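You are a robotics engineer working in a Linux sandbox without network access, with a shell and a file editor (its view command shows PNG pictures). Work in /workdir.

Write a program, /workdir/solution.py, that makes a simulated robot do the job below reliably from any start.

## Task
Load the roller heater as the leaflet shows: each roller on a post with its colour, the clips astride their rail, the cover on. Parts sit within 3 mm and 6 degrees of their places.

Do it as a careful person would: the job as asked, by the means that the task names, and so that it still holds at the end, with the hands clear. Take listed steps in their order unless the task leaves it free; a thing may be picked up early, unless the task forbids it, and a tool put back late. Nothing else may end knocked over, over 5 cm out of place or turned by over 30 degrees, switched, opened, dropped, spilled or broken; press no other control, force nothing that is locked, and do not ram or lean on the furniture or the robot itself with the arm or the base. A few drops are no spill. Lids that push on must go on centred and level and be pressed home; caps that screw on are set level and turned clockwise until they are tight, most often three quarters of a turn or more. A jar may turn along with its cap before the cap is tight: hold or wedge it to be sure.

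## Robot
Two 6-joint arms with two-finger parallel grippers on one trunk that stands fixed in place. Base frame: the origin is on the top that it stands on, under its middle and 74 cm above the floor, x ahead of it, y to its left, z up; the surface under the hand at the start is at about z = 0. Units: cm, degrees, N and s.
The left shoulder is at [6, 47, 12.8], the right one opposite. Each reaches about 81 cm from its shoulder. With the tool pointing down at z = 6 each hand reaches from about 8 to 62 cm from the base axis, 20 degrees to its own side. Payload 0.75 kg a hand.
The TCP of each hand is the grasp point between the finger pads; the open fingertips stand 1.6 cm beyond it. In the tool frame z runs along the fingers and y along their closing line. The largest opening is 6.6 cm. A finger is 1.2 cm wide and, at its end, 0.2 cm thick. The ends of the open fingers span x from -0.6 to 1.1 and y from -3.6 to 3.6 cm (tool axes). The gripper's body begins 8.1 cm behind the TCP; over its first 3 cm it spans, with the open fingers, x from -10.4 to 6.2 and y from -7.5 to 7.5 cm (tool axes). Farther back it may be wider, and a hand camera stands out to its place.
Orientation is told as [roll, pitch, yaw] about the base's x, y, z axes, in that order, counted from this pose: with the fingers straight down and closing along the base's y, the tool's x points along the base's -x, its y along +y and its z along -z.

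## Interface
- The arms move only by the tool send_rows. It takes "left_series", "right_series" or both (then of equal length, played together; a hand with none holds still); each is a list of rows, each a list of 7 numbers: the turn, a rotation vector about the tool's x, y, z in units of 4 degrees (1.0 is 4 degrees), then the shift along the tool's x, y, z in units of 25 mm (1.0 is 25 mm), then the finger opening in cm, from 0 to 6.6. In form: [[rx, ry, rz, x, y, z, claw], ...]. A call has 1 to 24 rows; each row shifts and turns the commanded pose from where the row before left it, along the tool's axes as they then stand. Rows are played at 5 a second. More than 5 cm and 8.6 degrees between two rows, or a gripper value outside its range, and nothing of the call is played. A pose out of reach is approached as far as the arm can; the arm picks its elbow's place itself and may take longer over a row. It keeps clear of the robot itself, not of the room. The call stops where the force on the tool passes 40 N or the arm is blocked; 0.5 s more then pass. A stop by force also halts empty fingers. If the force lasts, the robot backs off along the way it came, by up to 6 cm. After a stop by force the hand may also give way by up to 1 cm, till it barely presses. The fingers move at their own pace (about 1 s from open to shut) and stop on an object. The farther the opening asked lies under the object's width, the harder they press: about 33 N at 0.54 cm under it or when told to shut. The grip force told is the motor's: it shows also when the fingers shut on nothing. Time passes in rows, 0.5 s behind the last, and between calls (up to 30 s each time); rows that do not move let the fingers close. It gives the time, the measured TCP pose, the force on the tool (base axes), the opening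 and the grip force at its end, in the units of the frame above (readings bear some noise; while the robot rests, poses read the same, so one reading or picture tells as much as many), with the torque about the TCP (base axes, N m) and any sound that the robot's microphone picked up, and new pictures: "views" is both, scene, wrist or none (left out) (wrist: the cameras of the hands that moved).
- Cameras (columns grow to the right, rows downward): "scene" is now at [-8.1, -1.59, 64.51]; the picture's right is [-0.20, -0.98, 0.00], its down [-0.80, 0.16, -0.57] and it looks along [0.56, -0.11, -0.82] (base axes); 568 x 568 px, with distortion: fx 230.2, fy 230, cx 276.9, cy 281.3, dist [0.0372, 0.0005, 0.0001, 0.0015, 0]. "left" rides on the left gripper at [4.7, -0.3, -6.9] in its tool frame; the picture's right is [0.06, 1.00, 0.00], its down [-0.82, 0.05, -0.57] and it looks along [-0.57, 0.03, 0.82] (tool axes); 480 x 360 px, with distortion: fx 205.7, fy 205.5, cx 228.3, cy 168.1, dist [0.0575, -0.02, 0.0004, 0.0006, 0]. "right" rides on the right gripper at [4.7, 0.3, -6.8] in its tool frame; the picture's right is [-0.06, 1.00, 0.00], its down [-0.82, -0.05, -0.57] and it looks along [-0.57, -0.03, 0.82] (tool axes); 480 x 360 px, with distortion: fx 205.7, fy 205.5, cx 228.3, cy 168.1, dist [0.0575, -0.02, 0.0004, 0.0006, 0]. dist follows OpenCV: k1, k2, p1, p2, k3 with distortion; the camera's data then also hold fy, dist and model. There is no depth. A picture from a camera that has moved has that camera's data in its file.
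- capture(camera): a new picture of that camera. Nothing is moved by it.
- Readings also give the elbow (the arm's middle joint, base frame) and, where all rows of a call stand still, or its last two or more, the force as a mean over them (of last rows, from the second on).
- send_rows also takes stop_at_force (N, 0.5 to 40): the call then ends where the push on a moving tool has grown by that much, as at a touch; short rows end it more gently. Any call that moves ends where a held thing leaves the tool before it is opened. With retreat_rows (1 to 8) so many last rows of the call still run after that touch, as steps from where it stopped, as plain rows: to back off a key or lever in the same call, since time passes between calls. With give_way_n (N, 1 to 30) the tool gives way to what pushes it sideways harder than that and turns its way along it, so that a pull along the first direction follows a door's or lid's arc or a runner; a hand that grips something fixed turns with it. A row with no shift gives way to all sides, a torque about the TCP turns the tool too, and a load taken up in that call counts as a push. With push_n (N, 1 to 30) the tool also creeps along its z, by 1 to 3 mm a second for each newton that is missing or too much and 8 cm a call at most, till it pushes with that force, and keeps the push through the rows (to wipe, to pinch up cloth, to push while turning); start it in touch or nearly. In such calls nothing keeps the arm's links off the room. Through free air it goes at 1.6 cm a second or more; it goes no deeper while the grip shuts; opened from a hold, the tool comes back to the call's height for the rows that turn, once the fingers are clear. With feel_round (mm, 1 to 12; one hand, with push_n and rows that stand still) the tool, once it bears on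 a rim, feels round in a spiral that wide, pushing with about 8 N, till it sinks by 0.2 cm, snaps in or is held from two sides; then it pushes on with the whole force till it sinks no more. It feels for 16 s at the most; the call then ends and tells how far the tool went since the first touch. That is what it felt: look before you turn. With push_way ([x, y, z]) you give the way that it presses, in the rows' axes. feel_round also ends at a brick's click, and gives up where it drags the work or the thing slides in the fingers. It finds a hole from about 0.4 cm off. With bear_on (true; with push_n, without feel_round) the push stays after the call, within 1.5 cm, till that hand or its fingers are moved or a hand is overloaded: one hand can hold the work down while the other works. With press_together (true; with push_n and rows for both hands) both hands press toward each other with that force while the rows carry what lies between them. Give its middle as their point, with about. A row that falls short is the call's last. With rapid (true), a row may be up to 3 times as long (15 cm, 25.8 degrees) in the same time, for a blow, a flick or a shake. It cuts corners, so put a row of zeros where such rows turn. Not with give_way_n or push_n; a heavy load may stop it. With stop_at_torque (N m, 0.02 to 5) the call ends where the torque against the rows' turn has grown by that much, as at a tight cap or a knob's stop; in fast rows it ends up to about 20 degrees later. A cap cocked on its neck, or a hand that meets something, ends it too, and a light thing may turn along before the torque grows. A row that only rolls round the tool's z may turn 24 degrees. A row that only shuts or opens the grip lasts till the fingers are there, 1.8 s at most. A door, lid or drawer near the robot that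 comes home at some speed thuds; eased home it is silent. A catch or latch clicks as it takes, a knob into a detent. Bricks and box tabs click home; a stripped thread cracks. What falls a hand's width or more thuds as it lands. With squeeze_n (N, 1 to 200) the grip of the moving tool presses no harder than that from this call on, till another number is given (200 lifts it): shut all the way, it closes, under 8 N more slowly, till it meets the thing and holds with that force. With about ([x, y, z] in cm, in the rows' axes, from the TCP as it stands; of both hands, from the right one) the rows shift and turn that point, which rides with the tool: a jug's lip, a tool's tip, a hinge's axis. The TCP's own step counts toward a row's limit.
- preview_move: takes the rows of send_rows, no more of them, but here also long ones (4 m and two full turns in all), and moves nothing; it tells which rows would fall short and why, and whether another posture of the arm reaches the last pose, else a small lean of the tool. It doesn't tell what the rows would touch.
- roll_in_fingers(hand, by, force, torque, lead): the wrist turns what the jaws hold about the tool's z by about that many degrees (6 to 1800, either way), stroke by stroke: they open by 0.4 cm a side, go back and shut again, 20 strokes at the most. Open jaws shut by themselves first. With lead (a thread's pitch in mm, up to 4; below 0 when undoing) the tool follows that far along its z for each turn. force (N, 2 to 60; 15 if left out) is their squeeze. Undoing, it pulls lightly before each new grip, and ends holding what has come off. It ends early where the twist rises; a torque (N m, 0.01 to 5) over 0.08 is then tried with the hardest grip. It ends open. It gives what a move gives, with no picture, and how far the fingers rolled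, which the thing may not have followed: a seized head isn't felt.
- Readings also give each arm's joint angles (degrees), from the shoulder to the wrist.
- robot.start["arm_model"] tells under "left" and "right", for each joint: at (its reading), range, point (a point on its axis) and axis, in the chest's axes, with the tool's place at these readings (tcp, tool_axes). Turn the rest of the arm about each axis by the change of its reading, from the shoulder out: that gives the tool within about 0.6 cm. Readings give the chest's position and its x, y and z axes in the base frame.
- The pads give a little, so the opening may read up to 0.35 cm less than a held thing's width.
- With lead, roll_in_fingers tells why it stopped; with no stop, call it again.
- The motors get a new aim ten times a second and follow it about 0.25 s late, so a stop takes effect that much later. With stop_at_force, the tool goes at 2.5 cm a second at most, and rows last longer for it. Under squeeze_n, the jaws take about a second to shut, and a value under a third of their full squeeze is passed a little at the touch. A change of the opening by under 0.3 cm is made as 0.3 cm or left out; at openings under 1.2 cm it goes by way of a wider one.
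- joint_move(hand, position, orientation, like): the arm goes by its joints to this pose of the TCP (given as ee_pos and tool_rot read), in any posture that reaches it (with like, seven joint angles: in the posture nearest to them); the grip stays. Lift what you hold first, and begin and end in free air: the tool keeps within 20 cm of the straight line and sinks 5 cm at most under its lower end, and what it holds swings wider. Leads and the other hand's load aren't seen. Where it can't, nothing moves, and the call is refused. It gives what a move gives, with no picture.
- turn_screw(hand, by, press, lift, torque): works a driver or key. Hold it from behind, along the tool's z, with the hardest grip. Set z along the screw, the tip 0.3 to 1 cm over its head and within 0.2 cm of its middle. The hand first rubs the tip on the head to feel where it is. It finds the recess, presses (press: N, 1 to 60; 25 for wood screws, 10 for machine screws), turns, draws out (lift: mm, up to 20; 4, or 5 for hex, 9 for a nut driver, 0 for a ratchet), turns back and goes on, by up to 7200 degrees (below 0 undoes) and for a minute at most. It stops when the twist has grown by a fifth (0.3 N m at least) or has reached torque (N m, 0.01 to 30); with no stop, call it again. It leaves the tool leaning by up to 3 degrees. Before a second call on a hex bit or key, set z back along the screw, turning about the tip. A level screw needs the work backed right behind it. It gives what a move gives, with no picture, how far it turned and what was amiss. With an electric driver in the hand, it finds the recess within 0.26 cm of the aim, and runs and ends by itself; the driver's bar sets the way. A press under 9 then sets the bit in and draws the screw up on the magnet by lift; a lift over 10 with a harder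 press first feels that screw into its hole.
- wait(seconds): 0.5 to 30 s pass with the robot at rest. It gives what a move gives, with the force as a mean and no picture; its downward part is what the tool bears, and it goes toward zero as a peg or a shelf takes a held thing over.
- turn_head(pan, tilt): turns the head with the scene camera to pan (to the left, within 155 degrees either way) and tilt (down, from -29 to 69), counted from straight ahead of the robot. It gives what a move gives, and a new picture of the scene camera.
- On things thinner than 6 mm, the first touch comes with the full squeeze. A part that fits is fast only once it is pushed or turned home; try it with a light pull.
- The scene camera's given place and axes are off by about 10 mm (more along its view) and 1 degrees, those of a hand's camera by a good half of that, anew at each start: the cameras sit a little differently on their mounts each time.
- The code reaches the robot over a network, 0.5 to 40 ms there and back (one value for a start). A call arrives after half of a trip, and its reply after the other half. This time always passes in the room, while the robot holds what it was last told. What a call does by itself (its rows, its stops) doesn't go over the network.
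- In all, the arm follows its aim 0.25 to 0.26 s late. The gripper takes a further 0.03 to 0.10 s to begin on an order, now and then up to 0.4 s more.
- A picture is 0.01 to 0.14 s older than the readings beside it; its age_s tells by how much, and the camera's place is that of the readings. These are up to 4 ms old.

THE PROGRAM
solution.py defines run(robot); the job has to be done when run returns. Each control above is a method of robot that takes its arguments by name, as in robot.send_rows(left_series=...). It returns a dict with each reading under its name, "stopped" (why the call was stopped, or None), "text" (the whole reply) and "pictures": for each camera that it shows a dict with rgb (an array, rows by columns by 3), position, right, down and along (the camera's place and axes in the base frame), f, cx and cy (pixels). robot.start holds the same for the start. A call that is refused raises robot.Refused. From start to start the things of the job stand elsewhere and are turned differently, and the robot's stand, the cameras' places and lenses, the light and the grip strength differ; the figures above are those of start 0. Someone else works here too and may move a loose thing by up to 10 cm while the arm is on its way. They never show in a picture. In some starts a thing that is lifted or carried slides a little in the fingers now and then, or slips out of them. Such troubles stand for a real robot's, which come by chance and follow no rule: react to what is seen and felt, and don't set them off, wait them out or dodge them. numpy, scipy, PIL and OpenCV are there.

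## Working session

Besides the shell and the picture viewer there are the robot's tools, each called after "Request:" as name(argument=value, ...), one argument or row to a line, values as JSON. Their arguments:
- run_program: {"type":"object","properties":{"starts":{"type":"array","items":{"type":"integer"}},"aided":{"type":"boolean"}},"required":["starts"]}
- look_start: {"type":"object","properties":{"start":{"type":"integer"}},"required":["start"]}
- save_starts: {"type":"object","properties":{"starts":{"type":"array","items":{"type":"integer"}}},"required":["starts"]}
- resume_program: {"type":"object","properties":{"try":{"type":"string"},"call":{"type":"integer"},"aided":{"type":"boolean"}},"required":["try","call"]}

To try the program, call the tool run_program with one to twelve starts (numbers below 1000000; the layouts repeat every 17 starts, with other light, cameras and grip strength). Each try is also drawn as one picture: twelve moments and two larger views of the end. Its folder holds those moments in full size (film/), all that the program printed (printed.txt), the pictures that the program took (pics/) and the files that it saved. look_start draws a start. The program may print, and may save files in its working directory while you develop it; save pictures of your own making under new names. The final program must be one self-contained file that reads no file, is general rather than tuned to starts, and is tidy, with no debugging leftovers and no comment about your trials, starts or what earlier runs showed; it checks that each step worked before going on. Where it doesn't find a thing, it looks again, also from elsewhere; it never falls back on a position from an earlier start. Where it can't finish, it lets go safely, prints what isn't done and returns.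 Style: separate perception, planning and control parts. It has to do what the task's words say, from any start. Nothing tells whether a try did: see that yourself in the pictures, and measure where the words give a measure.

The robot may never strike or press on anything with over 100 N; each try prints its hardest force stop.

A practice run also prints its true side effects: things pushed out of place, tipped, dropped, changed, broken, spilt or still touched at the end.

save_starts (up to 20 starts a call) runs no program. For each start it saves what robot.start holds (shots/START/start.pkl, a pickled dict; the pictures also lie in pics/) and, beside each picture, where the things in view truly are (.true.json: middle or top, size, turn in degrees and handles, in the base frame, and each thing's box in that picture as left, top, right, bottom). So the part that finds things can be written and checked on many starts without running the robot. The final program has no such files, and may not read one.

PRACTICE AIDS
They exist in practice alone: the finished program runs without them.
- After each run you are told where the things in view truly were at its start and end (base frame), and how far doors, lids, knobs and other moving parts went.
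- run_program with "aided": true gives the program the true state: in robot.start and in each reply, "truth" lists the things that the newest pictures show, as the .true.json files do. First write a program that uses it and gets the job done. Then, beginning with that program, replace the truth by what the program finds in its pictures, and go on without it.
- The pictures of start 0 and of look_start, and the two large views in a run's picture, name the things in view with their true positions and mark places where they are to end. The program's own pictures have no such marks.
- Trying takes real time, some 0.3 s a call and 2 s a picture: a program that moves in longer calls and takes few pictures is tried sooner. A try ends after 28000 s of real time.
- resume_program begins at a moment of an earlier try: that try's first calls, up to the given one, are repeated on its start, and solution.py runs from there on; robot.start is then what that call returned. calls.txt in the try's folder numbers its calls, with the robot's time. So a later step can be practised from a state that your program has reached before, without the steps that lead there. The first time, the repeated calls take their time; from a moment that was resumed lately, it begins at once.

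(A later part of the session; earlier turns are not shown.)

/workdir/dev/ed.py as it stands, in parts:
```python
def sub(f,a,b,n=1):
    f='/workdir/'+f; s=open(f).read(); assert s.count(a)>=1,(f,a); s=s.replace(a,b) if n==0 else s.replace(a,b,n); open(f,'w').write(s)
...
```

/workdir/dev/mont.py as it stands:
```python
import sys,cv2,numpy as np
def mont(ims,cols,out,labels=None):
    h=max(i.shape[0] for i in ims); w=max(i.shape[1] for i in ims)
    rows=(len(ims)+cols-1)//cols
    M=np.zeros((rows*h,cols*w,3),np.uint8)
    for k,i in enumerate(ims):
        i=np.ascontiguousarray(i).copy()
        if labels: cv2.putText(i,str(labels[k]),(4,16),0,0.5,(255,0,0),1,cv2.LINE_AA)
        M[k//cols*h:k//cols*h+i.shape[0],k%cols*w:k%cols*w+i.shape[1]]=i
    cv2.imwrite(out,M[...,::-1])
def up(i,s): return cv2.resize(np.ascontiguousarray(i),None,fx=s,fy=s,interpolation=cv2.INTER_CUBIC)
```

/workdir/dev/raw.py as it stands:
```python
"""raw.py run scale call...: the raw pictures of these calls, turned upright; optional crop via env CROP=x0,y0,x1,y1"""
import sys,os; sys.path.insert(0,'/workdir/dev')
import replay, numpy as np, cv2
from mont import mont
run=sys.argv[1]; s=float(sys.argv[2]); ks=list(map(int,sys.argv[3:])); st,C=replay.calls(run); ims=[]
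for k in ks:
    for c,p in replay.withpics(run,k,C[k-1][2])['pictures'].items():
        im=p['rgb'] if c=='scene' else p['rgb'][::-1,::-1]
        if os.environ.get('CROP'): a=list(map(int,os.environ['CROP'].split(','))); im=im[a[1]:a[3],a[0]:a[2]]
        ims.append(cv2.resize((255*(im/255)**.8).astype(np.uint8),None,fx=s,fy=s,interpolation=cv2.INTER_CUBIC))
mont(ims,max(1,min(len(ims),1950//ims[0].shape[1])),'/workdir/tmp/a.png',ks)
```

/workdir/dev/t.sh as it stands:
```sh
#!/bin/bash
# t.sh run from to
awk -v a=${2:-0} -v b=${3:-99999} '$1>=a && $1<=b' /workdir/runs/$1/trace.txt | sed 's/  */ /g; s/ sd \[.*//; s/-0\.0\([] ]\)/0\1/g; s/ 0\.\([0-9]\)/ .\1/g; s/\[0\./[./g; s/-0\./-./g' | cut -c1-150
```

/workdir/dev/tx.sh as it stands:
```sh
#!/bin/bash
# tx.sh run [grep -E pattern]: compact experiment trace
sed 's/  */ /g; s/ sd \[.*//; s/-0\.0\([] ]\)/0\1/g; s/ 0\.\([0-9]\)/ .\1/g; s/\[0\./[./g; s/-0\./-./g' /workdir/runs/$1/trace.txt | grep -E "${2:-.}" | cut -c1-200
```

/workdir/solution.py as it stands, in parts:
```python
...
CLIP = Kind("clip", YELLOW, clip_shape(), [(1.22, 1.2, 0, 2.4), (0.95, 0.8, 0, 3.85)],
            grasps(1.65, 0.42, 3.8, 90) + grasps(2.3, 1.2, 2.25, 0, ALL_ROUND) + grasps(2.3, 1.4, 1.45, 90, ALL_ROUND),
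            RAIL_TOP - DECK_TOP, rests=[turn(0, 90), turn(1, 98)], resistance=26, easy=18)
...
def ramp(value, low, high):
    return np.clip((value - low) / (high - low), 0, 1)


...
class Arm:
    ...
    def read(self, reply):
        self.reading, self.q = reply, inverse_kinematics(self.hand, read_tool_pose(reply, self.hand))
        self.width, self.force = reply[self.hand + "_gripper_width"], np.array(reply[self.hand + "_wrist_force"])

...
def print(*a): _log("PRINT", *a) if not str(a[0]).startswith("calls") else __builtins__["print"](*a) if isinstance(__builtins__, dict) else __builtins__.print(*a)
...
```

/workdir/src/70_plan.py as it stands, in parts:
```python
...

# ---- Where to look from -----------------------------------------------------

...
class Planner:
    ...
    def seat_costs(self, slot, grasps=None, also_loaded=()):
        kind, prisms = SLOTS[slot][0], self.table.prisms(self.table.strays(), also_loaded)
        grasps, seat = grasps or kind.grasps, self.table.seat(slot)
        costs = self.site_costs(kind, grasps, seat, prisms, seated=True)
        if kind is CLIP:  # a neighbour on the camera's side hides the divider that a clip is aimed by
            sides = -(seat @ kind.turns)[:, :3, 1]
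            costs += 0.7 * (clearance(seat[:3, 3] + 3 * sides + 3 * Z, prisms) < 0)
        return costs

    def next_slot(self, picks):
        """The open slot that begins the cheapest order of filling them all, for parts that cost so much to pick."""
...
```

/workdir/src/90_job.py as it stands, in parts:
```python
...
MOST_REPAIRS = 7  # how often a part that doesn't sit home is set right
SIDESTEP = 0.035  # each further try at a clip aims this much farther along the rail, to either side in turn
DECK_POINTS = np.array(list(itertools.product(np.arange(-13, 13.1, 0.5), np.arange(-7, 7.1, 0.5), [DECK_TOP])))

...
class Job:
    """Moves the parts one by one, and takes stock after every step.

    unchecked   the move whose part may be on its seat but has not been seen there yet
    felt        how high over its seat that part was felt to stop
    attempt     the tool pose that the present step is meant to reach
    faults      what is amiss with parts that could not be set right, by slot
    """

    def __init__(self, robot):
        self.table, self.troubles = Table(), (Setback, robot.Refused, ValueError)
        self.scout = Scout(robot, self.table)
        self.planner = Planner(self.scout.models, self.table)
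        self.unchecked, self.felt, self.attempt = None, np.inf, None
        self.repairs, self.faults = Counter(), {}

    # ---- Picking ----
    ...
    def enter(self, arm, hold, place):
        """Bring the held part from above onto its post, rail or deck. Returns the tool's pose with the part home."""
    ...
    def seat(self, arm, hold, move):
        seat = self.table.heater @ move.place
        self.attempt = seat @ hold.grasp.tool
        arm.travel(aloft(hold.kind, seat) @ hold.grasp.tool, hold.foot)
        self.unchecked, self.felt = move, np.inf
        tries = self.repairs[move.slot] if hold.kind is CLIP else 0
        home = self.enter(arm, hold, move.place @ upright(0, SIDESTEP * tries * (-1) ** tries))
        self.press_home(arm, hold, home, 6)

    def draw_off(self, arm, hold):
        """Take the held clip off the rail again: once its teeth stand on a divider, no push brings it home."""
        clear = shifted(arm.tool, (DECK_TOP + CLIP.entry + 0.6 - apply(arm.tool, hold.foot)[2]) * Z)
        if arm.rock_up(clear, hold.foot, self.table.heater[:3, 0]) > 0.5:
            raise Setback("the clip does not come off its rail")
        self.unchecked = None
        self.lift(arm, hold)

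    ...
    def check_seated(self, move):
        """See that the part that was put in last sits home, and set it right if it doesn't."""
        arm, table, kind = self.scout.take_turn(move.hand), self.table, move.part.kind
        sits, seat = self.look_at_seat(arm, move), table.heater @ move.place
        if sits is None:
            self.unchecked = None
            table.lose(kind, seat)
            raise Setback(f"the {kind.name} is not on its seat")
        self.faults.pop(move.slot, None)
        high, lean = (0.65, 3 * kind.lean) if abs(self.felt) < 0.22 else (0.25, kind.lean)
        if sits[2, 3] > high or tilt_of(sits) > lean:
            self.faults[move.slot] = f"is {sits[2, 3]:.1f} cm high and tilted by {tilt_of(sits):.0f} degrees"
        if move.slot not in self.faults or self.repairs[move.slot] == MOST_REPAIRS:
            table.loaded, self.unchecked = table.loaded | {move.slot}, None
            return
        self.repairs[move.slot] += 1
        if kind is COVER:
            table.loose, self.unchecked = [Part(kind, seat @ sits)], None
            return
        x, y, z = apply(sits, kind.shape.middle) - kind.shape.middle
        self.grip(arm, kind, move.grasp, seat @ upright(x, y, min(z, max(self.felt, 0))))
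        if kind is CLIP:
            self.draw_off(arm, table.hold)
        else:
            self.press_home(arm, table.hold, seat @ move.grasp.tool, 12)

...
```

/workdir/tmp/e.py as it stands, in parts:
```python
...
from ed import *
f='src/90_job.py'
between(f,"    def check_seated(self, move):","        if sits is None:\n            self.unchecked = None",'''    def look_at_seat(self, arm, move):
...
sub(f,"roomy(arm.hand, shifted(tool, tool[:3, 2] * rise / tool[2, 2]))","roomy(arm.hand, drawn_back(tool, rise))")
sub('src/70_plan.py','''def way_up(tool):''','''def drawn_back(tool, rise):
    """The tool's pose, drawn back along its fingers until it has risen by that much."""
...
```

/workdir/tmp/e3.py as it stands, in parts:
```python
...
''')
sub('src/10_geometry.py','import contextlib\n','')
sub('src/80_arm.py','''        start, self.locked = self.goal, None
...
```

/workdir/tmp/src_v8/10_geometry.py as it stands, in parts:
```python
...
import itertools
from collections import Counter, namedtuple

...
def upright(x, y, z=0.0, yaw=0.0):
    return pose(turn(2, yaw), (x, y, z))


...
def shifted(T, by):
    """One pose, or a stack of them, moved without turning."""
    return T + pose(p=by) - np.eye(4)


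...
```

```bash
cd /workdir && cp -r src tmp/src_v8b && python3 - <<'E'
import sys; sys.path.insert(0,'dev')
from ed import *
sub('src/70_plan.py','''# ---- Where to look from ---''','''def sidestep(failures):
    """How far along the rail to aim a clip, for the best odds that it passes between the dividers.

    The failures are the tries that stuck on one: each is its sidestep and how plainly it lay to one side.
    """
    def passes(off):
        return ramp(np.abs(off), 0.24, 0.04)

    middles = np.linspace(-0.3, 0.3, 31)
    odds = np.exp(-0.5 * (middles / 0.09) ** 2)
    for aim, side in failures:
        odds *= (1.03 - passes(aim - middles)) * (1.1 + np.sign(aim - middles) * np.tanh((side / 0.35) ** 3))
    return middles[(passes(middles[:, None] - middles) @ odds).argmax()]


# ---- Where to look from ---''')
sub('src/90_job.py','''SIDESTEP = 0.035  # each further try at a clip aims this much farther along the rail, to either side in turn
''','')
sub('src/90_job.py','''    faults      what is amiss with parts that could not be set right, by slot
''','''    faults      what is amiss with parts that could not be set right, by slot
    stuck       the tries at which a clip stuck on a divider, by slot
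''')
sub('src/90_job.py','''        self.repairs, self.faults = Counter(), {}
''','''        self.repairs, self.faults, self.stuck = Counter(), {}, defaultdict(list)
''')
sub('src/10_geometry.py','from collections import Counter, namedtuple','from collections import Counter, defaultdict, namedtuple')
sub('src/90_job.py','''        tries = self.repairs[move.slot] if hold.kind is CLIP else 0
        home = self.enter(arm, hold, move.place @ upright(0, SIDESTEP * tries * (-1) ** tries))
''','''        home = self.enter(arm, hold, shifted(move.place, sidestep(self.stuck[move.slot]) * Y))
''')
sub('src/90_job.py','(0.65, 3 * kind.lean) if','(0.65, 4.0) if')
sub('src/90_job.py','''        if kind is CLIP:
            self.draw_off(arm, table.hold)
        else:
            self.press_home''','''        if kind is CLIP:
            side = (sits[1, 3] + 7 * sits[2, 1]) * move.place[1, 1]  # the end that stands on a divider is the higher
            self.stuck[move.slot].append((sidestep(self.stuck[move.slot]), side))
            self.draw_off(arm, table.hold)
        else:
            self.press_home''')
E
dev/build.sh; python3 - <<'E'
exec(open('/workdir/solution.py').read().split('# ---- dev tracing')[0])
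for sides in ([0]*8,[-.47,-.7,-1,-.5,-.7],[.32,0,0,0,0],[-.14,-.04,-.6,-.1,-.1,-.1],[1.2,-.5,1.2,0,0]):
    f=[]
    for s in sides: f.append((round(sidestep(f),2),s))
    print(f, round(sidestep(f),2))
rng=np.random.default_rng(0)
for rule in ('bayes','alt'):
  for sb in (.07,.12):
    n=[]
    for _ in range(3000):
        b=rng.normal(0,sb); vb=rng.normal(-.1,.12); f=[]
        for k in range(9):
            a=sidestep(f) if rule=='bayes' else .035*k*(-1)**k
            e=a+b+rng.normal(0,.06)
            if abs(e)<.14: break
            f.append((a,e+vb+np.sign(e)*rng.uniform(0,.7)))
        n.append(k)
    print(rule,sb,np.bincount(n,minlength=9))
E
```

```text
2232 solution.py
[(np.float64(0.0), 0), (np.float64(-0.02), 0), (np.float64(0.14), 0), (np.float64(-0.16), 0), (np.float64(0.2), 0), (np.float64(-0.2), 0), (np.float64(0.04), 0), (np.float64(-0.2), 0)] 0.26
[(np.float64(0.0), -0.47), (np.float64(0.12), -0.7), (np.float64(0.22), -1), (np.float64(0.26), -0.5), (np.float64(0.26), -0.7)] 0.26
[(np.float64(0.0), 0.32), (np.float64(-0.12), 0), (np.float64(0.12), 0), (np.float64(-0.18), 0), (np.float64(0.14), 0)] -0.1
[(np.float64(0.0), -0.14), (np.float64(0.04), -0.04), (np.float64(-0.14), -0.6), (np.float64(0.18), -0.1), (np.float64(-0.02), -0.1), (np.float64(0.22), -0.1)] -0.1
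[(np.float64(0.0), 1.2), (np.float64(-0.12), -0.5), (np.float64(0.04), 1.2), (np.float64(-0.1), 0), (np.float64(-0.2), 0)] 0.12
bayes 0.07 [2596  367   25    9    1    1    0    0    1]
bayes 0.12 [2116  695  143   40    4    0    2    0    0]
alt 0.07 [2625  259   75   23   12    3    3    0    0]
alt 0.12 [2084  367  203  131   98   58   33   13   13]
```

```bash
cd /workdir && dev/t.sh 038_start94 168 215 | grep -v '^ *[0-9]* go' | cut -c1-170; dev/tx.sh 038_start94 'PLAN' | grep -v held | cut -c1-150
```

```text
 173 find large purple roller 107/109 s0.93 at [47.77 25.13 .69] yaw 0 tilt .3 d [-.3 .1 0][-.09 .05 .19]
 177 fingers .0 -> 3.53
 178 STOPPED stopped in row 7 (left hand): the held thing left the tool; the commanded pose is now the measured one
 178 SETBACK the left arm stopped short: stopped in row 7 (left hand): the held thing left the tool; the commanded pose is now the measured one
 178 PRINT the left arm stopped short: stopped in row 7 (left hand): the held thing left the tool; the commanded pose is now the measured one
 178 RECOVER
 179 fingers .0 -> .0
 180 fingers .7 -> .59
 182 SURVEY
 182 EXAMINE
 190 fallen large purple roller 4 near [47.9 25.0 1.8] None
 190 standing large purple roller [48.3 25.1]0.01
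 190 standing medium pink roller [46.1 16.4]0.02
 190 standing small green roller [43.8 9.8]0.02 [42.6 21.7]0.02
 190 standing medium pink roller [37.5 27.4]0.02 [46.1 16.9]0.01
 190 PLAN ('left', 'large purple roller', '[48.3 25.1 3.9]', 'grasp', 3, 'pitch 24', 'slot', 1, '[-5.2 3.5 5.0]', 'tilt 0', 'cost 3.3')
 190 PICK
 192 find large purple roller 99/111 s0.91 at [48.28 25.14 .54] yaw .0 tilt .3 d [-.3 0 .0][.03 .04 .04]
 199 find large purple roller 96/108 s0.94 at [48.26 25.26 .70] yaw 0 tilt .4 d [-.4 .1 0][-.02 .10 .16]
 204 fingers .0 -> 3.47
 205 PLAN ('left', 'large purple roller', 'held', 'grasp', 0, 'pitch 24', 'slot', 1, '[-5.2 3.5 5.0]', 'tilt 0', 'cost 2.1')
 205 SEAT
 207 held large purple roller 67/92 s0.85 at [18.97 -12.19 14.26] yaw -80.9 tilt 1.0 d [.5 -.2 .0][.15 .09 .31]
 207 fit heater 153/192 s0.00 at [24.56 -14.62 -.01] yaw 9.2 tilt .2 d [.1 -.1 .2][.01 .04 -.01]
 212 held large purple roller 73/92 s0.88 at [18.86 -11.91 10.52] yaw -80.7 tilt .5 d [-.7 .2 .0][-.09 -.08 .03]
 212 fit heater 117/151 s0.00 at [24.59 -14.63 -.02] yaw 9.2 tilt .2 d [.1 -.1 0][.03 -.02 -.02]
 52 PLAN ('right', 'large purple roller', '[27.3 3.8 3.9]', 'grasp', 1, 'pitch 8', 'slot', 0, '[-10.2 3.5 5.0]', 'tilt 0', 'cost .8')
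 87 PLAN ('left', 'large purple roller', '[27.9 28.5 3.9]', 'grasp', 3, 'pitch 24', 'slot', 3, '[4.8 3.5 5.0]', 'tilt 0', 'cost 1.3')
 128 PLAN ('left', 'large purple roller', '[27.9 20.1 3.9]', 'grasp', 3, 'pitch 24', 'slot', 2, '[-.2 3.5 5.0]', 'tilt 0', 'cost 1.5')
 164 PLAN ('left', 'large purple roller', '[47.7 24.7 3.9]', 'grasp', 3, 'pitch 24', 'slot', 1, '[-5.2 3.5 5.0]', 'tilt 0', 'cost 2.8')
 190 PLAN ('left', 'large purple roller', '[48.3 25.1 3.9]', 'grasp', 3, 'pitch 24', 'slot', 1, '[-5.2 3.5 5.0]', 'tilt 0', 'cost 3.3')
 235 PLAN ('right', 'medium pink roller', '[31.6 -1.3 3.4]', 'grasp', 0, 'pitch 0', 'slot', 4, '[-10.6 -3.8 5.0]', 'tilt 0', 'cost .9')
 271 PLAN ('left', 'medium pink roller', '[37.5 27.4 3.9]', 'grasp', 0, 'pitch 0', 'slot', None, '[18.0 2.0 .0]', 'tilt 0', 'cost 5.6')
 300 PLAN ('right', 'medium pink roller', '[18.1 1.9 3.4]', 'grasp', 0, 'pitch 0', 'slot', 6, '[-3.0 -3.8 5.0]', 'tilt 0', 'cost .6')
 335 PLAN ('left', 'medium pink roller', '[46.1 16.9 3.9]', 'grasp', 1, 'pitch 8', 'slot', None, '[18.0 2.0 .0]', 'tilt 0', 'cost 6.3')
 364 PLAN ('right', 'medium pink roller', '[18.0 1.9 3.4]', 'grasp', 0, 'pitch 0', 'slot', 5, '[-6.8 -3.8 5.0]', 'tilt 0', 'cost 1.1')
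 403 PLAN ('right', 'small green roller', '[39.7 .9 3.9]', 'grasp', 2, 'pitch 16', 'slot', 8, '[3.6 -3.8 5.0]', 'tilt 0', 'cost .9')
 438 PLAN ('left', 'small green roller', '[42.6 21.7 3.9]', 'grasp', 0, 'pitch 0', 'slot', None, '[18.0 2.0 .0]', 'tilt 0', 'cost 6.3')
 467 PLAN ('right', 'small green roller', '[18.1 1.9 3.3]', 'grasp', 0, 'pitch 0', 'slot', 7, '[.5 -3.8 5.0]', 'tilt 0', 'cost 1.3')
 502 PLAN ('left', 'small green roller', '[43.8 9.8 3.9]', 'grasp', 1, 'pitch 8', 'slot', None, '[18.0 2.0 .0]', 'tilt 0', 'cost 5.6')
 529 PLAN ('right', 'small green roller', '[18.0 1.8 3.3]', 'grasp', 0, 'pitch 0', 'slot', 9, '[6.7 -3.8 5.0]', 'tilt 0', 'cost .5')
 566 PLAN ('right', 'clip', '[24.4 -31.7 2.4]', 'grasp', 0, 'pitch 0', 'slot', 13, '[10.4 4.5 5.0]', 'tilt 0', 'cost 1.1')
 619 PLAN ('right', 'clip', '[25.2 -41.8 2.4]', 'grasp', 0, 'pitch 0', 'slot', 12, '[10.4 1.5 5.0]', 'tilt 0', 'cost 1.2')
 663 PLAN ('right', 'clip', '[32.3 -37.4 2.4]', 'grasp', 2, 'pitch 16', 'slot', 10, '[10.4 -4.5 5.0]', 'tilt 0', 'cost 5.5')
 711 PLAN ('right', 'clip', '[19.6 -53.9 2.4]', 'grasp', 3, 'pitch 24', 'slot', 11, '[10.4 -1.5 5.0]', 'tilt 0', 'cost 28.2')
 814 PLAN ('right', 'cover', '[43.8 -42.4 9.6]', 'grasp', 0, 'pitch 0', 'slot', 14, '[.0 .0 4.3]', 'tilt 0', 'cost 1.4')
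```

Request:
run_program(
  starts=[102,103,104,107,108,109],
)

```text
start 102: the program ran to its end; ended at 970 s after 798 calls; force stops 0; side effects: none; picture: runs/039_start102/film.png
truly, at the start (base frame, cm): roller heater middle [23.9, -9.5, 4.8], turned 87.0 degrees; large roller middle [48.6, 26.2, 3.7], turned 151.0 degrees; large roller middle [38.9, 1.3, 3.1], turned -33.0 degrees; large roller middle [32.8, 19.0, 3.7], turned -90.0 degrees; large roller middle [26.3, 26.5, 3.7], turned -90.0 degrees; medium roller middle [47.5, 16.0, 3.7], turned 78.0 degrees; medium roller middle [35.8, 27.0, 3.7], turned -90.0 degrees; medium roller middle [28.5, 11.0, 3.7], turned 177.0 degrees; small roller middle [39.6, 22.2, 3.7], turned -90.0 degrees; small roller middle [26.9, 21.9, 3.7], turned -179.0 degrees; small roller middle [28.1, 17.5, 3.7], turned -15.0 degrees; roller clip middle [29.8, -33.5, 2.5], turned -94.0 degrees; roller clip middle [30.5, -39.8, 2.5], turned 21.0 degrees; roller clip middle [26.8, -45.5, 2.5], turned -90.0 degrees; roller clip middle [26.8, -51.5, 2.5], turned -90.0 degrees; clear roller cover middle [43.4, -42.5, 5.7], turned -90.0 degrees
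truly, at the end (base frame, cm): roller heater middle [23.9, -9.5, 4.8], turned 87.0 degrees; large roller middle [20.6, -4.5, 8.1], turned 98.0 degrees; large roller middle [19.9, -19.5, 8.1], turned -56.0 degrees; large roller middle [20.4, -9.5, 8.1], turned -143.0 degrees; large roller middle [20.2, -14.5, 8.1], turned -103.0 degrees; medium roller middle [27.2, -20.2, 8.1], turned 14.0 degrees; medium roller middle [27.3, -16.4, 8.1], turned -174.0 degrees; medium roller middle [27.6, -12.6, 8.1], turned 163.0 degrees; small roller middle [27.8, -9.2, 8.1], turned -101.0 degrees; small roller middle [27.8, -6.0, 8.1], turned 178.0 degrees; small roller middle [28.0, -2.9, 8.1], turned -65.0 degrees; roller clip middle [28.9, 0.7, 6.9], turned -94.0 degrees; roller clip middle [25.9, 0.9, 6.9], turned 87.0 degrees; roller clip middle [23.0, 1.0, 7.0], turned -93.0 degrees; roller clip middle [19.9, 1.2, 6.9], turned -93.0 degrees; clear roller cover middle [23.9, -9.5, 9.4], turned -93.0 degrees
calls 798 | 628 SETBACK the fingers missed the clip | 652 SETBACK the fingers missed the clip

start 103: the program ran to its end; ended at 976 s after 824 calls; force stops 0; side effects: none; picture: runs/039_start103/film.png
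truly, at the start (base frame, cm): roller heater middle [21.5, -6.7, 4.8], turned 179.0 degrees; large roller middle [36.7, 34.7, 3.7], turned 126.0 degrees; large roller middle [34.8, 16.0, 3.7], turned -90.0 degrees; large roller middle [24.4, 24.4, 3.7], turned -171.0 degrees; large roller middle [21.3, 31.5, 3.7], turned -90.0 degrees; medium roller middle [41.2, 20.2, 3.7], turned -139.0 degrees; medium roller middle [30.8, 32.0, 3.7], turned -90.0 degrees; medium roller middle [23.7, 17.9, 3.7], turned 125.0 degrees; small roller middle [39.6, 14.7, 3.7], turned -39.0 degrees; small roller middle [37.8, 26.1, 3.7], turned 30.0 degrees; small roller middle [22.7, 9.3, 3.1], turned 76.0 degrees; roller clip middle [20.2, -31.0, 2.5], turned -142.0 degrees; roller clip middle [25.6, -35.8, 2.5], turned -45.0 degrees; roller clip middle [21.8, -40.5, 2.5], turned -90.0 degrees; roller clip middle [21.8, -46.5, 2.5], turned -90.0 degrees; clear roller cover middle [38.4, -37.5, 5.7], turned -90.0 degrees
truly, at the end (base frame, cm): roller heater middle [21.4, -6.7, 4.8], turned 180.0 degrees; large roller middle [16.7, -10.2, 8.1], turned 90.0 degrees; large roller middle [31.7, -10.2, 8.1], turned -126.0 degrees; large roller middle [21.7, -10.2, 8.1], turned 173.0 degrees; large roller middle [26.7, -10.2, 8.1], turned -102.0 degrees; medium roller middle [28.3, -2.9, 8.1], turned -90.0 degrees; medium roller middle [24.5, -2.9, 8.1], turned -116.0 degrees; medium roller middle [32.0, -2.9, 8.1], turned 85.0 degrees; small roller middle [17.9, -2.9, 8.1], turned -19.0 degrees; small roller middle [14.8, -2.9, 8.1], turned 20.0 degrees; small roller middle [21.0, -2.9, 8.1], turned 148.0 degrees; roller clip middle [11.0, -5.1, 6.9], turned -180.0 degrees; roller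 clip middle [11.0, -2.1, 6.9], turned 0.0 degrees; roller clip middle [11.0, -8.1, 7.0], turned 0.0 degrees; roller clip middle [11.0, -11.0, 7.0], turned 0.0 degrees; clear roller cover middle [21.5, -6.6, 9.4], turned -180.0 degrees
calls 824 | 575 SETBACK a clip has moved | 634 SETBACK a clip has moved

start 104: the program ran to its end; ended at 770 s after 674 calls; force stops 0; side effects: none; picture: runs/039_start104/film.png
truly, at the start (base frame, cm): roller heater middle [23.7, -7.7, 4.8], turned -155.0 degrees; large roller middle [43.0, 20.6, 3.7], turned 174.0 degrees; large roller middle [33.0, 15.5, 3.7], turned -94.0 degrees; large roller middle [25.3, 23.3, 3.7], turned 107.0 degrees; large roller middle [21.3, 31.5, 3.7], turned -90.0 degrees; medium roller middle [41.7, 26.0, 3.7], turned 83.0 degrees; medium roller middle [30.8, 32.0, 3.7], turned -90.0 degrees; medium roller middle [33.1, 8.5, 3.1], turned 4.0 degrees; small roller middle [42.1, 15.8, 3.7], turned -90.0 degrees; small roller middle [31.6, 25.2, 3.7], turned -169.0 degrees; small roller middle [25.1, 8.9, 3.1], turned 72.0 degrees; roller clip middle [26.7, -31.6, 2.5], turned -125.0 degrees; roller clip middle [25.1, -25.4, 2.5], turned 135.0 degrees; roller clip middle [21.8, -40.5, 2.5], turned -90.0 degrees; roller clip middle [21.8, -46.5, 2.5], turned -90.0 degrees; clear roller cover middle [38.4, -37.5, 5.7], turned -90.0 degrees
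truly, at the end (base frame, cm): roller heater middle [23.6, -7.6, 4.8], turned -155.0 degrees; large roller middle [25.3, -10.6, 8.1], turned 143.0 degrees; large roller middle [20.7, -12.8, 8.1], turned -109.0 degrees; large roller middle [29.8, -8.6, 8.1], turned 71.0 degrees; large roller middle [34.4, -6.5, 8.1], turned -105.0 degrees; medium roller middle [31.7, 0.2, 8.1], turned 37.0 degrees; medium roller middle [24.8, -3.0, 8.1], turned -114.0 degrees; medium roller middle [28.2, -1.4, 8.1], turned -71.0 degrees; small roller middle [18.8, -5.7, 8.1], turned -172.0 degrees; small roller middle [15.9, -7.0, 8.1], turned 115.0 degrees; small roller middle [21.5, -4.4, 8.1], turned -4.0 degrees; roller clip middle [13.5, -10.5, 7.0], turned 25.0 degrees; roller clip middle [12.3, -7.9, 6.9], turned -156.0 degrees; roller clip middle [14.8, -13.2, 6.9], turned 24.0 degrees; roller clip middle [16.1, -16.1, 6.9], turned 24.0 degrees; clear roller cover middle [23.6, -7.7, 9.4], turned -155.0 degrees
calls 674 | 430 SETBACK a clip has moved | 542 SETBACK a clip has moved | 598 SETBACK a clip has moved

start 107: the program ran to its end; ended at 763 s after 673 calls; force stops 0; side effects: none; picture: runs/039_start107/film.png
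truly, at the start (base frame, cm): roller heater middle [30.5, -0.4, 4.8], turned 142.0 degrees; large roller middle [46.6, 29.3, 3.7], turned -163.0 degrees; large roller middle [40.6, 18.5, 3.7], turned -40.0 degrees; large roller middle [35.6, 28.5, 3.7], turned 129.0 degrees; large roller middle [26.3, 36.5, 3.7], turned -90.0 degrees; medium roller middle [40.2, 39.9, 3.7], turned -172.0 degrees; medium roller middle [35.8, 37.0, 3.7], turned -90.0 degrees; medium roller middle [34.9, 18.7, 3.7], turned -162.0 degrees; small roller middle [49.2, 40.4, 3.7], turned -45.0 degrees; small roller middle [45.1, 34.8, 3.7], turned 17.0 degrees; small roller middle [28.5, 28.3, 3.7], turned 5.0 degrees; roller clip middle [23.6, -21.7, 2.5], turned 146.0 degrees; roller clip middle [32.0, -28.0, 2.5], turned 133.0 degrees; roller clip middle [26.4, -34.5, 2.5], turned -91.0 degrees; roller clip middle [26.3, -40.5, 2.5], turned -91.0 degrees; clear roller cover middle [43.0, -31.9, 5.7], turned -91.0 degrees
truly, at the end (base frame, cm): roller heater middle [30.4, -0.4, 4.8], turned 142.0 degrees; large roller middle [28.5, -3.4, 8.1], turned -166.0 degrees; large roller middle [24.5, -0.3, 8.1], turned -103.0 degrees; large roller middle [32.4, -6.3, 8.1], turned 90.0 degrees; large roller middle [36.3, -9.4, 8.1], turned -118.0 degrees; medium roller middle [38.2, -1.6, 8.1], turned 159.0 degrees; medium roller middle [35.2, 0.7, 8.1], turned 170.0 degrees; medium roller middle [41.2, -3.9, 8.1], turned 169.0 degrees; small roller middle [27.5, 6.7, 8.1], turned -113.0 degrees; small roller middle [32.4, 2.9, 8.1], turned -22.0 degrees; small roller middle [30.0, 4.8, 8.1], turned -33.0 degrees; roller clip middle [24.9, 9.4, 6.9], turned 142.0 degrees; roller clip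 middle [19.5, 2.5, 7.0], turned 141.0 degrees; roller clip middle [21.4, 4.8, 6.9], turned -38.0 degrees; roller clip middle [23.2, 7.2, 6.9], turned -39.0 degrees; clear roller cover middle [30.6, -0.4, 9.4], turned -38.0 degrees
calls 673 |

start 108: the program ran to its end; ended at 943 s after 794 calls; force stops 3, the hardest at 40 N; side effects: none; picture: runs/039_start108/film.png
truly, at the start (base frame, cm): roller heater middle [26.2, -0.1, 4.8], turned 174.0 degrees; large roller middle [47.2, 28.8, 3.7], turned -174.0 degrees; large roller middle [33.1, 24.1, 3.7], turned -1.0 degrees; large roller middle [26.0, 26.6, 3.7], turned -134.0 degrees; large roller middle [26.3, 36.5, 3.7], turned -90.0 degrees; medium roller middle [40.8, 34.2, 3.7], turned -76.0 degrees; medium roller middle [35.8, 37.0, 3.7], turned -90.0 degrees; medium roller middle [31.6, 12.3, 3.1], turned 83.0 degrees; small roller middle [47.0, 18.3, 3.7], turned -179.0 degrees; small roller middle [42.7, 26.6, 3.7], turned 2.0 degrees; small roller middle [33.0, 18.6, 3.7], turned 67.0 degrees; roller clip middle [28.4, -14.6, 1.9], turned 43.0 degrees; roller clip middle [31.9, -22.4, 2.5], turned 177.0 degrees; roller clip middle [25.7, -32.1, 2.5], turned 75.0 degrees; roller clip middle [24.1, -39.0, 2.5], turned -5.0 degrees; clear roller cover middle [42.4, -33.8, 5.7], turned -94.0 degrees
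truly, at the end (base frame, cm): roller heater middle [25.5, -0.3, 4.8], turned 177.0 degrees; large roller middle [20.4, -3.5, 8.1], turned -3.0 degrees; large roller middle [30.5, -4.0, 8.1], turned 28.0 degrees; large roller middle [25.4, -3.8, 8.1], turned -180.0 degrees; large roller middle [35.4, -4.3, 8.1], turned -153.0 degrees; medium roller middle [28.6, 3.4, 8.1], turned -138.0 degrees; medium roller middle [36.2, 2.9, 8.1], turned -153.0 degrees; medium roller middle [32.5, 3.2, 8.1], turned 160.0 degrees; small roller middle [18.9, 3.9, 8.1], turned 177.0 degrees; small roller middle [22.0, 3.7, 8.1], turned -4.0 degrees; small roller middle [25.2, 3.6, 8.1], turned 107.0 degrees; roller clip middle [15.0, -1.3, 6.9], turned -3.0 degrees; roller clip middle [14.8, -4.2, 7.0], turned -4.0 degrees; roller clip middle [15.3, 4.9, 7.0], turned 176.0 degrees; roller clip middle [15.2, 1.8, 7.0], turned -4.0 degrees; clear roller cover middle [25.4, -0.3, 9.4], turned 177.0 degrees
calls 794 | 477 SETBACK the right arm stopped short: stopped in row 17 (right hand): the force on the  | 489 SETBACK the fingers missed the clip | 565 SETBACK the right arm stopped short: stopped in row 17 (right hand): the force on the  | 675 SETBACK the right arm stopped short: stopped (right hand): the force on the tool passe

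start 109: the program ran to its end; ended at 716 s after 653 calls; force stops 0; side effects: none; picture: runs/039_start109/film.png
truly, at the start (base frame, cm): roller heater middle [27.7, 0.2, 4.8], turned -84.0 degrees; large roller middle [48.0, 21.5, 3.7], turned -150.0 degrees; large roller middle [35.0, 27.0, 3.7], turned 175.0 degrees; large roller middle [28.7, 29.4, 3.7], turned -159.0 degrees; large roller middle [26.3, 36.5, 3.7], turned -90.0 degrees; medium roller middle [47.4, 29.0, 3.7], turned -157.0 degrees; medium roller middle [35.8, 37.0, 3.7], turned -90.0 degrees; medium roller middle [26.3, 21.0, 3.7], turned -90.0 degrees; small roller middle [41.5, 35.3, 3.7], turned -111.0 degrees; small roller middle [47.2, 37.6, 3.7], turned -49.0 degrees; small roller middle [35.1, 20.5, 3.7], turned 86.0 degrees; roller clip middle [23.7, -21.7, 2.5], turned 87.0 degrees; roller clip middle [29.9, -29.6, 2.5], turned 167.0 degrees; roller clip middle [26.8, -35.5, 2.5], turned -90.0 degrees; roller clip middle [26.8, -41.5, 2.5], turned -90.0 degrees; clear roller cover middle [43.4, -32.5, 5.7], turned -90.0 degrees
truly, at the end (base frame, cm): roller heater middle [27.7, 0.2, 4.8], turned -84.0 degrees; large roller middle [31.7, -4.3, 8.1], turned 136.0 degrees; large roller middle [30.7, 5.7, 8.1], turned 160.0 degrees; large roller middle [31.1, 0.8, 8.1], turned -143.0 degrees; large roller middle [30.2, 10.7, 8.1], turned -94.0 degrees; medium roller middle [23.3, 6.6, 8.1], turned 140.0 degrees; medium roller middle [23.6, 2.8, 8.1], turned -76.0 degrees; medium roller middle [22.9, 10.4, 8.1], turned -35.0 degrees; small roller middle [24.2, -3.8, 8.1], turned 141.0 degrees; small roller middle [24.6, -6.9, 8.1], turned -114.0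 degrees; small roller middle [24.0, -0.6, 8.1], turned 31.0 degrees; roller clip middle [33.3, -9.7, 6.9], turned 95.0 degrees; roller clip middle [24.3, -10.6, 7.0], turned 95.0 degrees; roller clip middle [30.2, -10.0, 6.9], turned -84.0 degrees; roller clip middle [27.3, -10.3, 6.9], turned -84.0 degrees; clear roller cover middle [27.7, 0.3, 9.4], turned 96.0 degrees
calls 653 | 454 SETBACK a clip has moved | 509 SETBACK a clip has moved | 619 SETBACK a cover has moved
```

```bash
cd /workdir && dev/t.sh 039_start102 612 672 | cut -c1-160
```

```text
 612 go r [26.00 .78 14.43] miss [-.1 0 .0] [.04 -.09 .07] b-.1 F [-1 -4 -6] w 2.28
 612 CHECK_SEATED
 613 fit heater 108/113 s0.00 at [23.81 -9.70 -.07] yaw 86.4 tilt .1 d [-.1 -.1 -.2][.02 -.02 -.07]
 613 fit clip 74/92 s0.84 at [25.91 .54 4.84] yaw -93.2 tilt 3.3 d [-.3 -3.3 .4][.04 -.04 -.09]
 613 SITS 11 [-.3 -3.3 .4][.04 -.04 -.09]
 613 PLAN ('right', 'clip', '[26.5 -51.9 2.4]', 'grasp', 21, 'pitch 5', 'slot', None, '[40.0 -18.0 .0]', 'tilt 0', 'cost 9.0')
 613 PICK
 615 go r [26.74 -50.71 15.03] miss [-.1 .1 .2] [-.23 -.07 .02] b0.0 F [11 0 1] w 4.08
 616 find clip 139/167 s0.92 at [26.50 -51.78 .44] yaw 89.2 tilt .2 d [.1 -.2 1.7][.08 -.03 -.06]
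 617 go r [26.67 -51.80 14.98] miss [0 .5 .1] [-.17 .01 .00] b0.0 F [9 -0 2] w 4.08
 618 go r [26.64 -51.97 10.45] miss [-.1 .2 .2] [-.14 .18 -.23] b0.0 F [-0 0 5] w 4.08
 619 go r [26.55 -51.87 8.20] miss [-.1 .2 .3] [-.04 .08 -.01] b0.0 F [-0 -1 6] w 4.08
 620 go r [26.53 -51.85 7.09] miss [-.2 .3 .1] [-.02 .07 .08] b0.0 F [-0 -1 4] w 4.08
 621 go r [26.52 -51.75 6.28] miss [.1 -.2 .2] [-.02 -.04 .12] b0.0 F [-1 -2 5] w 4.08
 622 go r [26.54 -51.76 5.87] miss [.1 -.1 -.3] [-.03 -.03 -.04] b-.3 F [-1 1 6] w 4.08
 623 find clip 102/124 s0.88 at [26.53 -51.79 .53] yaw 89.8 tilt .1 d [.1 .1 .5][-.00 -.03 .09]
 624 go r [26.48 -51.77 4.50] miss [-.1 0 -.2] [.06 -.01 -.06] b-.3 F [0 1 6] w 4.08
 625 go r [26.52 -51.88 3.77] miss [.3 .1 -.2] [.01 .10 .02] b-.1 F [-1 -1 7] w 4.08
 626 go r [26.54 -51.79 3.01] miss [.3 .2 .4] [-.00 .00 .07] b-.1 F [1 -1 7] w 4.08
 627 go r [26.46 -51.78 2.71] miss [-.2 -.4 .3] [.08 -.00 .07] b-.1 F [-2 1 6] w 4.08
 628 fingers .0 -> 2.98
 628 SETBACK the fingers missed the clip
 628 PRINT the fingers missed the clip
 628 RECOVER
 629 fingers 3.6799999999999997 -> 3.68
 630 go r [26.77 -51.73 14.62] miss [.3 .6 -.1] [-.24 -.12 -.12] b0.0 F [2 0 -7] w 3.68
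 631 SURVEY
 631 EXAMINE
 632 go r [22.44 -47.86 17.09] miss [-.1 .4 -.1] [-.06 .04 -.09] b0.0 F [9 -2 3] w 6.58
 634 go r [25.75 -53.79 17.16] miss [.1 .5 .2] [-.22 -.00 -.16] b0.0 F [-7 2 -5] w 6.58
 636 go r [23.84 -42.12 17.02] miss [-.2 .3 -.3] [-.01 -.08 -.02] b0.0 F [10 4 1] w 6.58
 638 go r [28.11 -46.06 17.23] miss [.1 .7 -.2] [-.22 -.15 -.23] b0.0 F [-8 -1 -4] w 6.58
 639 fallen clip 4 near [26.5 -51.8 1.8] ('[26.45 -51.70 2.40]', 'z', '[-.14 .42 .90]', 'x', '[-.02 .90 -.43]')
 639 PLAN ('right', 'clip', '[26.4 -51.7 2.4]', 'grasp', 0, 'pitch 0', 'slot', 12, '[10.4 1.5 5.0]', 'tilt 0', 'cost 7.4')
 639 PICK
 640 go r [24.43 -45.30 15.71] miss [-.5 .0 .3] [-.02 -.14 -.02] b0.0 F [10 4 2] w 3.48
 641 find clip 118/162 s0.76 at [27.16 -52.65 .36] yaw 89.5 tilt 32.5 d [-6.4 4.3 -.6][.01 -.40 -.39]
 642 go r [26.21 -49.27 15.29] miss [-.5 .0 -.1] [-.01 -.27 -.09] b0.0 F [9 6 2] w 3.48
 643 go r [26.19 -49.43 10.80] miss [-.5 .5 .2] [.00 -.11 -.18] b0.0 F [-1 -0 5] w 3.48
 644 go r [26.14 -49.40 8.61] miss [-.2 -.1 .2] [.06 -.13 -.01] b0.5 F [-1 -1 6] w 3.48
 645 go r [26.19 -49.52 7.49] miss [0 -.2 -.1] [.00 -.02 .13] b0.5 F [-1 -0 7] w 3.48
 646 go r [26.17 -49.53 6.79] miss [.1 -.1 0] [.02 -.01 .00] b0.3 F [0 -1 6] w 3.48
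 647 go r [26.25 -49.53 6.24] miss [-.1 .2 -.3] [-.05 -.00 .06] b0.2 F [-1 2 6] w 3.48
 648 find clip 59/127 s0.62 at [26.66 -52.32 1.11] yaw 86.7 tilt 33.7 d [.4 1.5 -2.2][-.08 .28 .91]
 649 go r [25.89 -49.67 5.44] miss [.1 .3 -.3] [-.10 -.08 -.02] b0.2 F [0 -1 5] w 3.48
 650 go r [25.75 -50.17 4.72] miss [.2 -.2 -.2] [.01 .02 .02] b0.2 F [-1 2 7] w 3.48
 651 go r [25.87 -50.43 4.41] miss [.0 .4 -.1] [-.12 .01 -.14] b0.1 F [-2 1 13] w 3.4
 652 fingers .0 -> .48
 652 SETBACK the fingers missed the clip
 652 PRINT the fingers missed the clip
 652 RECOVER
 653 fingers 1.18 -> 1.2
 654 go r [26.09 -51.01 14.63] miss [-.2 .3 .2] [-.04 -.08 -.13] b0.0 F [4 0 -8] w 1.18
 655 SURVEY
 655 EXAMINE
 656 go r [21.27 -48.67 17.08] miss [.1 .2 -.5] [-.11 .08 -.08] b0.0 F [9 0 2] w 6.6
 658 go r [26.52 -53.62 17.17] miss [0 .7 .1] [-.19 .03 -.17] b0.0 F [-8 2 -4] w 6.6
 660 go r [23.57 -41.69 17.00] miss [0 0 -.3] [-.08 -.07 -.00] b0.0 F [8 3 0] w 6.6
 662 go r [27.68 -45.66 17.12] miss [.1 .6 -.5] [-.13 -.11 -.12] b0.0 F [-8 -1 -4] w 6.6
 663 fallen clip 4 near [26.2 -51.4 1.8] ('[26.49 -51.95 2.43]', 'z', '[-.03 -.06 1.00]', 'x', '[-.01 1.00 .06]')
 663 standing clip [26.5 -51.9]0.04 [26.5 -45.8]0.02
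 663 PLAN ('right', 'clip', '[26.5 -45.8 2.4]', 'grasp', 0, 'pitch 0', 'slot', 12, '[10.4 1.5 5.0]', 'tilt 0', 'cost .9')
 663 PICK
 664 go r [26.61 -45.72 15.84] miss [0 .3 .4] [-.12 -.05 -.01] b0.0 F [10 1 2] w 3.5
 665 find clip 110/141 s0.74 at [26.53 -45.78 .24] yaw 91.6 tilt .1 d [.0 -.1 2.3][.00 -.04 -.26]
 666 go r [26.59 -45.74 15.61] miss [0 .3 .0] [-.06 -.04 -.05] b0.0 F [-1 2 5] w 3.5
 667 go r [26.63 -45.79 10.95] miss [0 .4 -.2] [-.10 .01 -.13] b0.1 F [-1 0 5] w 3.5
 668 go r [26.55 -45.80 8.91] miss [.0 .0 0] [-.02 .02 -.18] b0.3 F [0 -0 6] w 3.5
 669 go r [26.56 -45.79 7.80] miss [.0 -.1 .1] [-.03 .01 .01] b0.4 F [-1 -2 5] w 3.5
 670 go r [26.58 -45.76 7.07] miss [0 .0 .0] [-.05 -.02 .04] b0.3 F [-0 -1 6] w 3.5
 671 go r [26.48 -45.76 6.36] miss [-.1 -.1 .1] [.05 -.02 .05] b0.2 F [0 -0 6] w 3.5
 672 find clip 106/139 s0.90 at [26.53 -45.79 .50] yaw 88.7 tilt .1 d [0 .1 -2.9][-.01 .00 .26]
```

```bash
cd /workdir && dev/t.sh 039_start108 458 492 | cut -c1-190; dev/tx.sh 039_start108 'PLAN.*clip|SITS 1|STOPP' | cut -c1-220
```

```text
 458 go r [16.92 5.85 9.77] miss [.0 .0 0] [.00 .00 .01] b0.1 F [-0 -3 -4] w 1.57
 459 fingers 2.27 -> 2.27
 460 go r [16.85 5.67 14.58] miss [-.4 .0 .0] [.02 -.13 -.08] b0.2 F [-6 -23 -8] w 2.27
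 460 CHECK_SEATED
 461 fit heater 123/125 s0.00 at [26.85 .01 .13] yaw 175.1 tilt .2 d [-.2 -.1 .0][-.02 .03 .13]
 461 fit clip 115/126 s0.93 at [16.88 5.24 6.02] yaw -4.8 tilt 3.1 d [-3.3 -.5 .1][.00 -.13 .85]
 461 SITS 10 [-3.3 -.5 .1][.00 -.13 .85]
 462 go r [16.92 5.39 12.62] miss [.3 0 .1] [-.08 .00 -.01] b-.1 F [6 24 3] w 2.27
 463 go r [16.80 5.37 11.38] miss [0 .1 -.1] [.04 .03 -.25] b-.4 F [6 23 3] w 2.27
 464 go r [16.70 5.33 10.18] miss [.1 .0 -.1] [.15 .07 .40] b0.2 F [0 7 3] w 2.27
 465 go r [16.75 5.34 9.41] miss [.2 0 .0] [.10 .06 .07] b0.4 F [-0 2 5] w 2.27
 466 fingers .0 -> 1.57
 467 go r [16.77 5.22 5.78] miss [.4 -.3 -.3] [.05 .10 .68] b0.4 F [-4 -21 -9] w 1.57
 468 go r [16.84 5.33 5.97] miss [.3 0 -.1] [-.02 -.01 .69] b0.4 P0.0 F [-6 -22 -8] w 1.58
 469 go r [16.78 5.30 6.19] miss [.1 .1 .0] [.04 .02 .67] b0.4 P0.0 F [-4 -22 -8] w 1.58
 470 go r [16.83 5.36 6.42] miss [.1 -.1 .4] [-.01 -.04 .64] b0.4 P0.0 F [-4 -24 -9] w 1.58
 471 go r [16.84 5.38 6.61] miss [0 -.3 .0] [-.02 -.06 .65] b0.4 P0.0 F [-5 -24 -9] w 1.58
 472 go r [16.82 5.33 6.78] miss [-.1 .1 .0] [.00 -.01 .68] b0.4 P0.0 F [-4 -24 -10] w 1.58
 473 go r [16.81 5.30 6.93] miss [.0 .1 -.3] [.01 .01 .73] b0.4 P0.0 F [-5 -23 -11] w 1.58
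 474 go r [16.84 5.39 7.07] miss [.1 0 .0] [-.02 -.07 .79] b0.4 P0.0 F [-6 -22 -13] w 1.58
 475 go r [16.85 5.31 7.28] miss [.0 .1 -.1] [-.03 .00 .78] b0.4 P0.0 F [-5 -22 -13] w 1.58
 476 go r [16.92 5.28 7.43] miss [.2 0 .1] [-.10 .04 .83] b0.4 P0.0 F [-6 -24 -13] w 1.58
 477 STOPPED stopped in row 17 (right hand): the force on the tool passed its limit at 40 N (the readings are from after the stop); the commanded pose
 477 SETBACK the right arm stopped short: stopped in row 17 (right hand): the force on the tool passed its limit at 40 N (the readings are from after 
 477 PRINT the right arm stopped short: stopped in row 17 (right hand): the force on the tool passed its limit at 40 N (the readings are from after th
 477 RECOVER
 478 fingers .0 -> 1.58
 479 fingers 2.2800000000000002 -> 2.29
 480 go r [16.73 5.50 15.98] miss [-2.3 .5 .1] [-.11 -.30 -1.48] b0.0 F [-5 -23 -8] w 2.29
 481 CHECK_SEATED
 482 fit heater 132/137 s0.00 at [26.70 -.02 .09] yaw 175.7 tilt .1 d [0 -.1 .7][.13 .07 .09]
 482 fit clip 112/126 s0.95 at [16.66 5.14 6.82] yaw -4.8 tilt 4.1 d [-4.1 .2 -.5][-.01 -.10 1.70]
 482 SITS 10 [-4.1 .2 -.5][-.01 -.10 1.70]
 483 go r [16.80 5.65 13.05] miss [-.1 .0 .1] [.06 -.19 .04] b0.0 F [5 26 4] w 2.29
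 484 go r [16.88 5.42 11.47] miss [-.2 .1 .1] [-.03 .04 -.14] b-.4 F [5 25 3] w 2.29
 485 go r [16.82 5.41 10.05] miss [.4 -.1 -.4] [.03 .04 .57] b1.2 F [-1 1 8] w 2.32
 486 go r [16.59 5.49 9.67] miss [.0 -.3 -.3] [.27 -.03 -.25] b0.0 F [3 20 5] w 2.35
 487 go r [16.59 5.50 9.66] miss [-.4 -.2 -.3] [.27 -.05 -.24] b0.1 F [2 20 7] w 2.36
 488 go r [16.55 5.52 9.56] miss [-.2 -.4 -.1] [.31 -.06 -.14] b0.9 F [-9 -19 5] w 2.4
 489 fingers .0 -> 2.32
 489 SETBACK the fingers missed the clip
 489 PRINT the fingers missed the clip
 489 RECOVER
 490 fingers 3.0199999999999996 -> 2.93
 491 go r [17.51 5.22 13.61] miss [1.2 .3 .6] [-.65 .22 .89] b1.0 F [-5 -23 -7] w 3.01
 492 go r [16.88 5.40 13.81] miss [.7 -.1 -.1] [-.03 .03 .69] b0.3 F [-4 -18 -7] w 3.01
 153 SITS 1 [.0 1.4 .0][-.13 .02 .03]
 408 PLAN ('right', 'clip', '[26.1 -32.3 2.4]', 'grasp', 0, 'pitch 0', 'slot', 10, '[10.4 -4.5 5.0]', 'tilt 0', 'cost 2.9')
 423 PLAN ('right', 'clip', 'held', 'grasp', 0, 'pitch 0', 'slot', 10, '[10.4 -4.5 5.0]', 'tilt 0', 'cost 2.7')
 461 SITS 10 [-3.3 -.5 .1][.00 -.13 .85]
 477 STOPPED stopped in row 17 (right hand): the force on the tool passed its limit at 40 N (the readings are from after the stop); the commanded pose is now the measured one
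 482 SITS 10 [-4.1 .2 -.5][-.01 -.10 1.70]
 495 SITS 10 [-4.4 .8 -1.1][.01 -.09 1.66]
 513 PLAN ('right', 'clip', 'held', 'grasp', 0, 'pitch 0', 'slot', 10, '[10.4 -4.5 5.0]', 'tilt 0', 'cost 2.8')
 551 SITS 10 [-4.4 0 .2][.01 .05 .24]
 565 STOPPED stopped in row 17 (right hand): the force on the tool passed its limit at 40 N (the readings are from after the stop); the commanded pose is now the measured one
 570 SITS 10 [-2.2 .6 -.1][-.02 .06 .23]
 570 PLAN ('right', 'clip', '[24.6 -39.1 2.4]', 'grasp', 1, 'pitch 8', 'slot', 11, '[10.4 -1.5 5.0]', 'tilt 0', 'cost 2.4')
 584 PLAN ('right', 'clip', 'held', 'grasp', 0, 'pitch 8', 'slot', 11, '[10.4 -1.5 5.0]', 'tilt 0', 'cost 2.1')
 624 SITS 11 [-1.6 -.1 .1][.00 -.11 .38]
 624 PLAN ('right', 'clip', '[28.7 -15.0 2.4]', 'grasp', 0, 'pitch 0', 'slot', 12, '[10.4 1.5 5.0]', 'tilt 0', 'cost 1.1')
 638 PLAN ('right', 'clip', 'held', 'grasp', 0, 'pitch 0', 'slot', 12, '[10.4 1.5 5.0]', 'tilt 0', 'cost .8')
 675 STOPPED stopped (right hand): the force on the tool passed its limit at 40 N (the readings are from after the stop); the commanded pose is now the measured one
 680 SITS 12 [-.2 .6 .2][-.02 -.11 .18]
 680 PLAN ('right', 'clip', '[32.5 -22.4 2.4]', 'grasp', 22, 'pitch 5', 'slot', None, '[26.0 -16.0 .0]', 'tilt 0', 'cost 8.4')
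 695 PLAN ('right', 'clip', 'held', 'grasp', 0, 'pitch 5', 'slot', None, '[26.0 -16.0 .0]', 'tilt 0', 'cost 7.1')
 708 PLAN ('right', 'clip', '[26.1 -15.8 1.9]', 'grasp', 0, 'pitch 0', 'slot', 13, '[10.4 4.5 5.0]', 'tilt 0', 'cost 1.0')
 722 PLAN ('right', 'clip', 'held', 'grasp', 0, 'pitch 0', 'slot', 13, '[10.4 4.5 5.0]', 'tilt 0', 'cost .8')
 764 SITS 13 [-1.9 .6 -.3][-.00 -.08 .29]
 792 SITS 14 [0 .9 -.2][-.03 -.03 -.07]
```

```bash
cd /workdir && CROP=110,40,370,280 python3 dev/raw.py 039_start102 1.8 616 623 633 635 637 639 641 648; dev/tx.sh 039_start102 'PLAN.*clip|SITS 1|STOPP|SETB|fingers' | tail -22 | cut -c1-220
```

```text
 628 fingers .0 -> 2.98
 628 SETBACK the fingers missed the clip
 628 PRINT the fingers missed the clip
 629 fingers 3.6799999999999997 -> 3.68
 639 PLAN ('right', 'clip', '[26.4 -51.7 2.4]', 'grasp', 0, 'pitch 0', 'slot', 12, '[10.4 1.5 5.0]', 'tilt 0', 'cost 7.4')
 652 fingers .0 -> .48
 652 SETBACK the fingers missed the clip
 652 PRINT the fingers missed the clip
 653 fingers 1.18 -> 1.2
 663 PLAN ('right', 'clip', '[26.5 -45.8 2.4]', 'grasp', 0, 'pitch 0', 'slot', 12, '[10.4 1.5 5.0]', 'tilt 0', 'cost .9')
 676 fingers .0 -> 1.6
 677 PLAN ('right', 'clip', 'held', 'grasp', 0, 'pitch 0', 'slot', 12, '[10.4 1.5 5.0]', 'tilt 0', 'cost .9')
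 715 fingers 2.26 -> 2.24
 717 SITS 12 [-2.7 -2.2 .2][.02 .07 -.07]
 717 PLAN ('right', 'clip', '[26.5 -51.9 2.4]', 'grasp', 0, 'pitch 0', 'slot', 13, '[10.4 4.5 5.0]', 'tilt 0', 'cost 3.7')
 731 fingers .0 -> 1.56
 732 PLAN ('right', 'clip', 'held', 'grasp', 0, 'pitch 0', 'slot', 13, '[10.4 4.5 5.0]', 'tilt 0', 'cost 1.0')
 764 fingers 2.24 -> 2.24
 766 SITS 13 [-.3 -3.3 -1.3][.04 -.01 .13]
 778 fingers .0 -> 1.56
 794 fingers 2.26 -> 2.24
 796 SITS 14 [-.3 .3 -.1][-.03 -.01 -.14]
```

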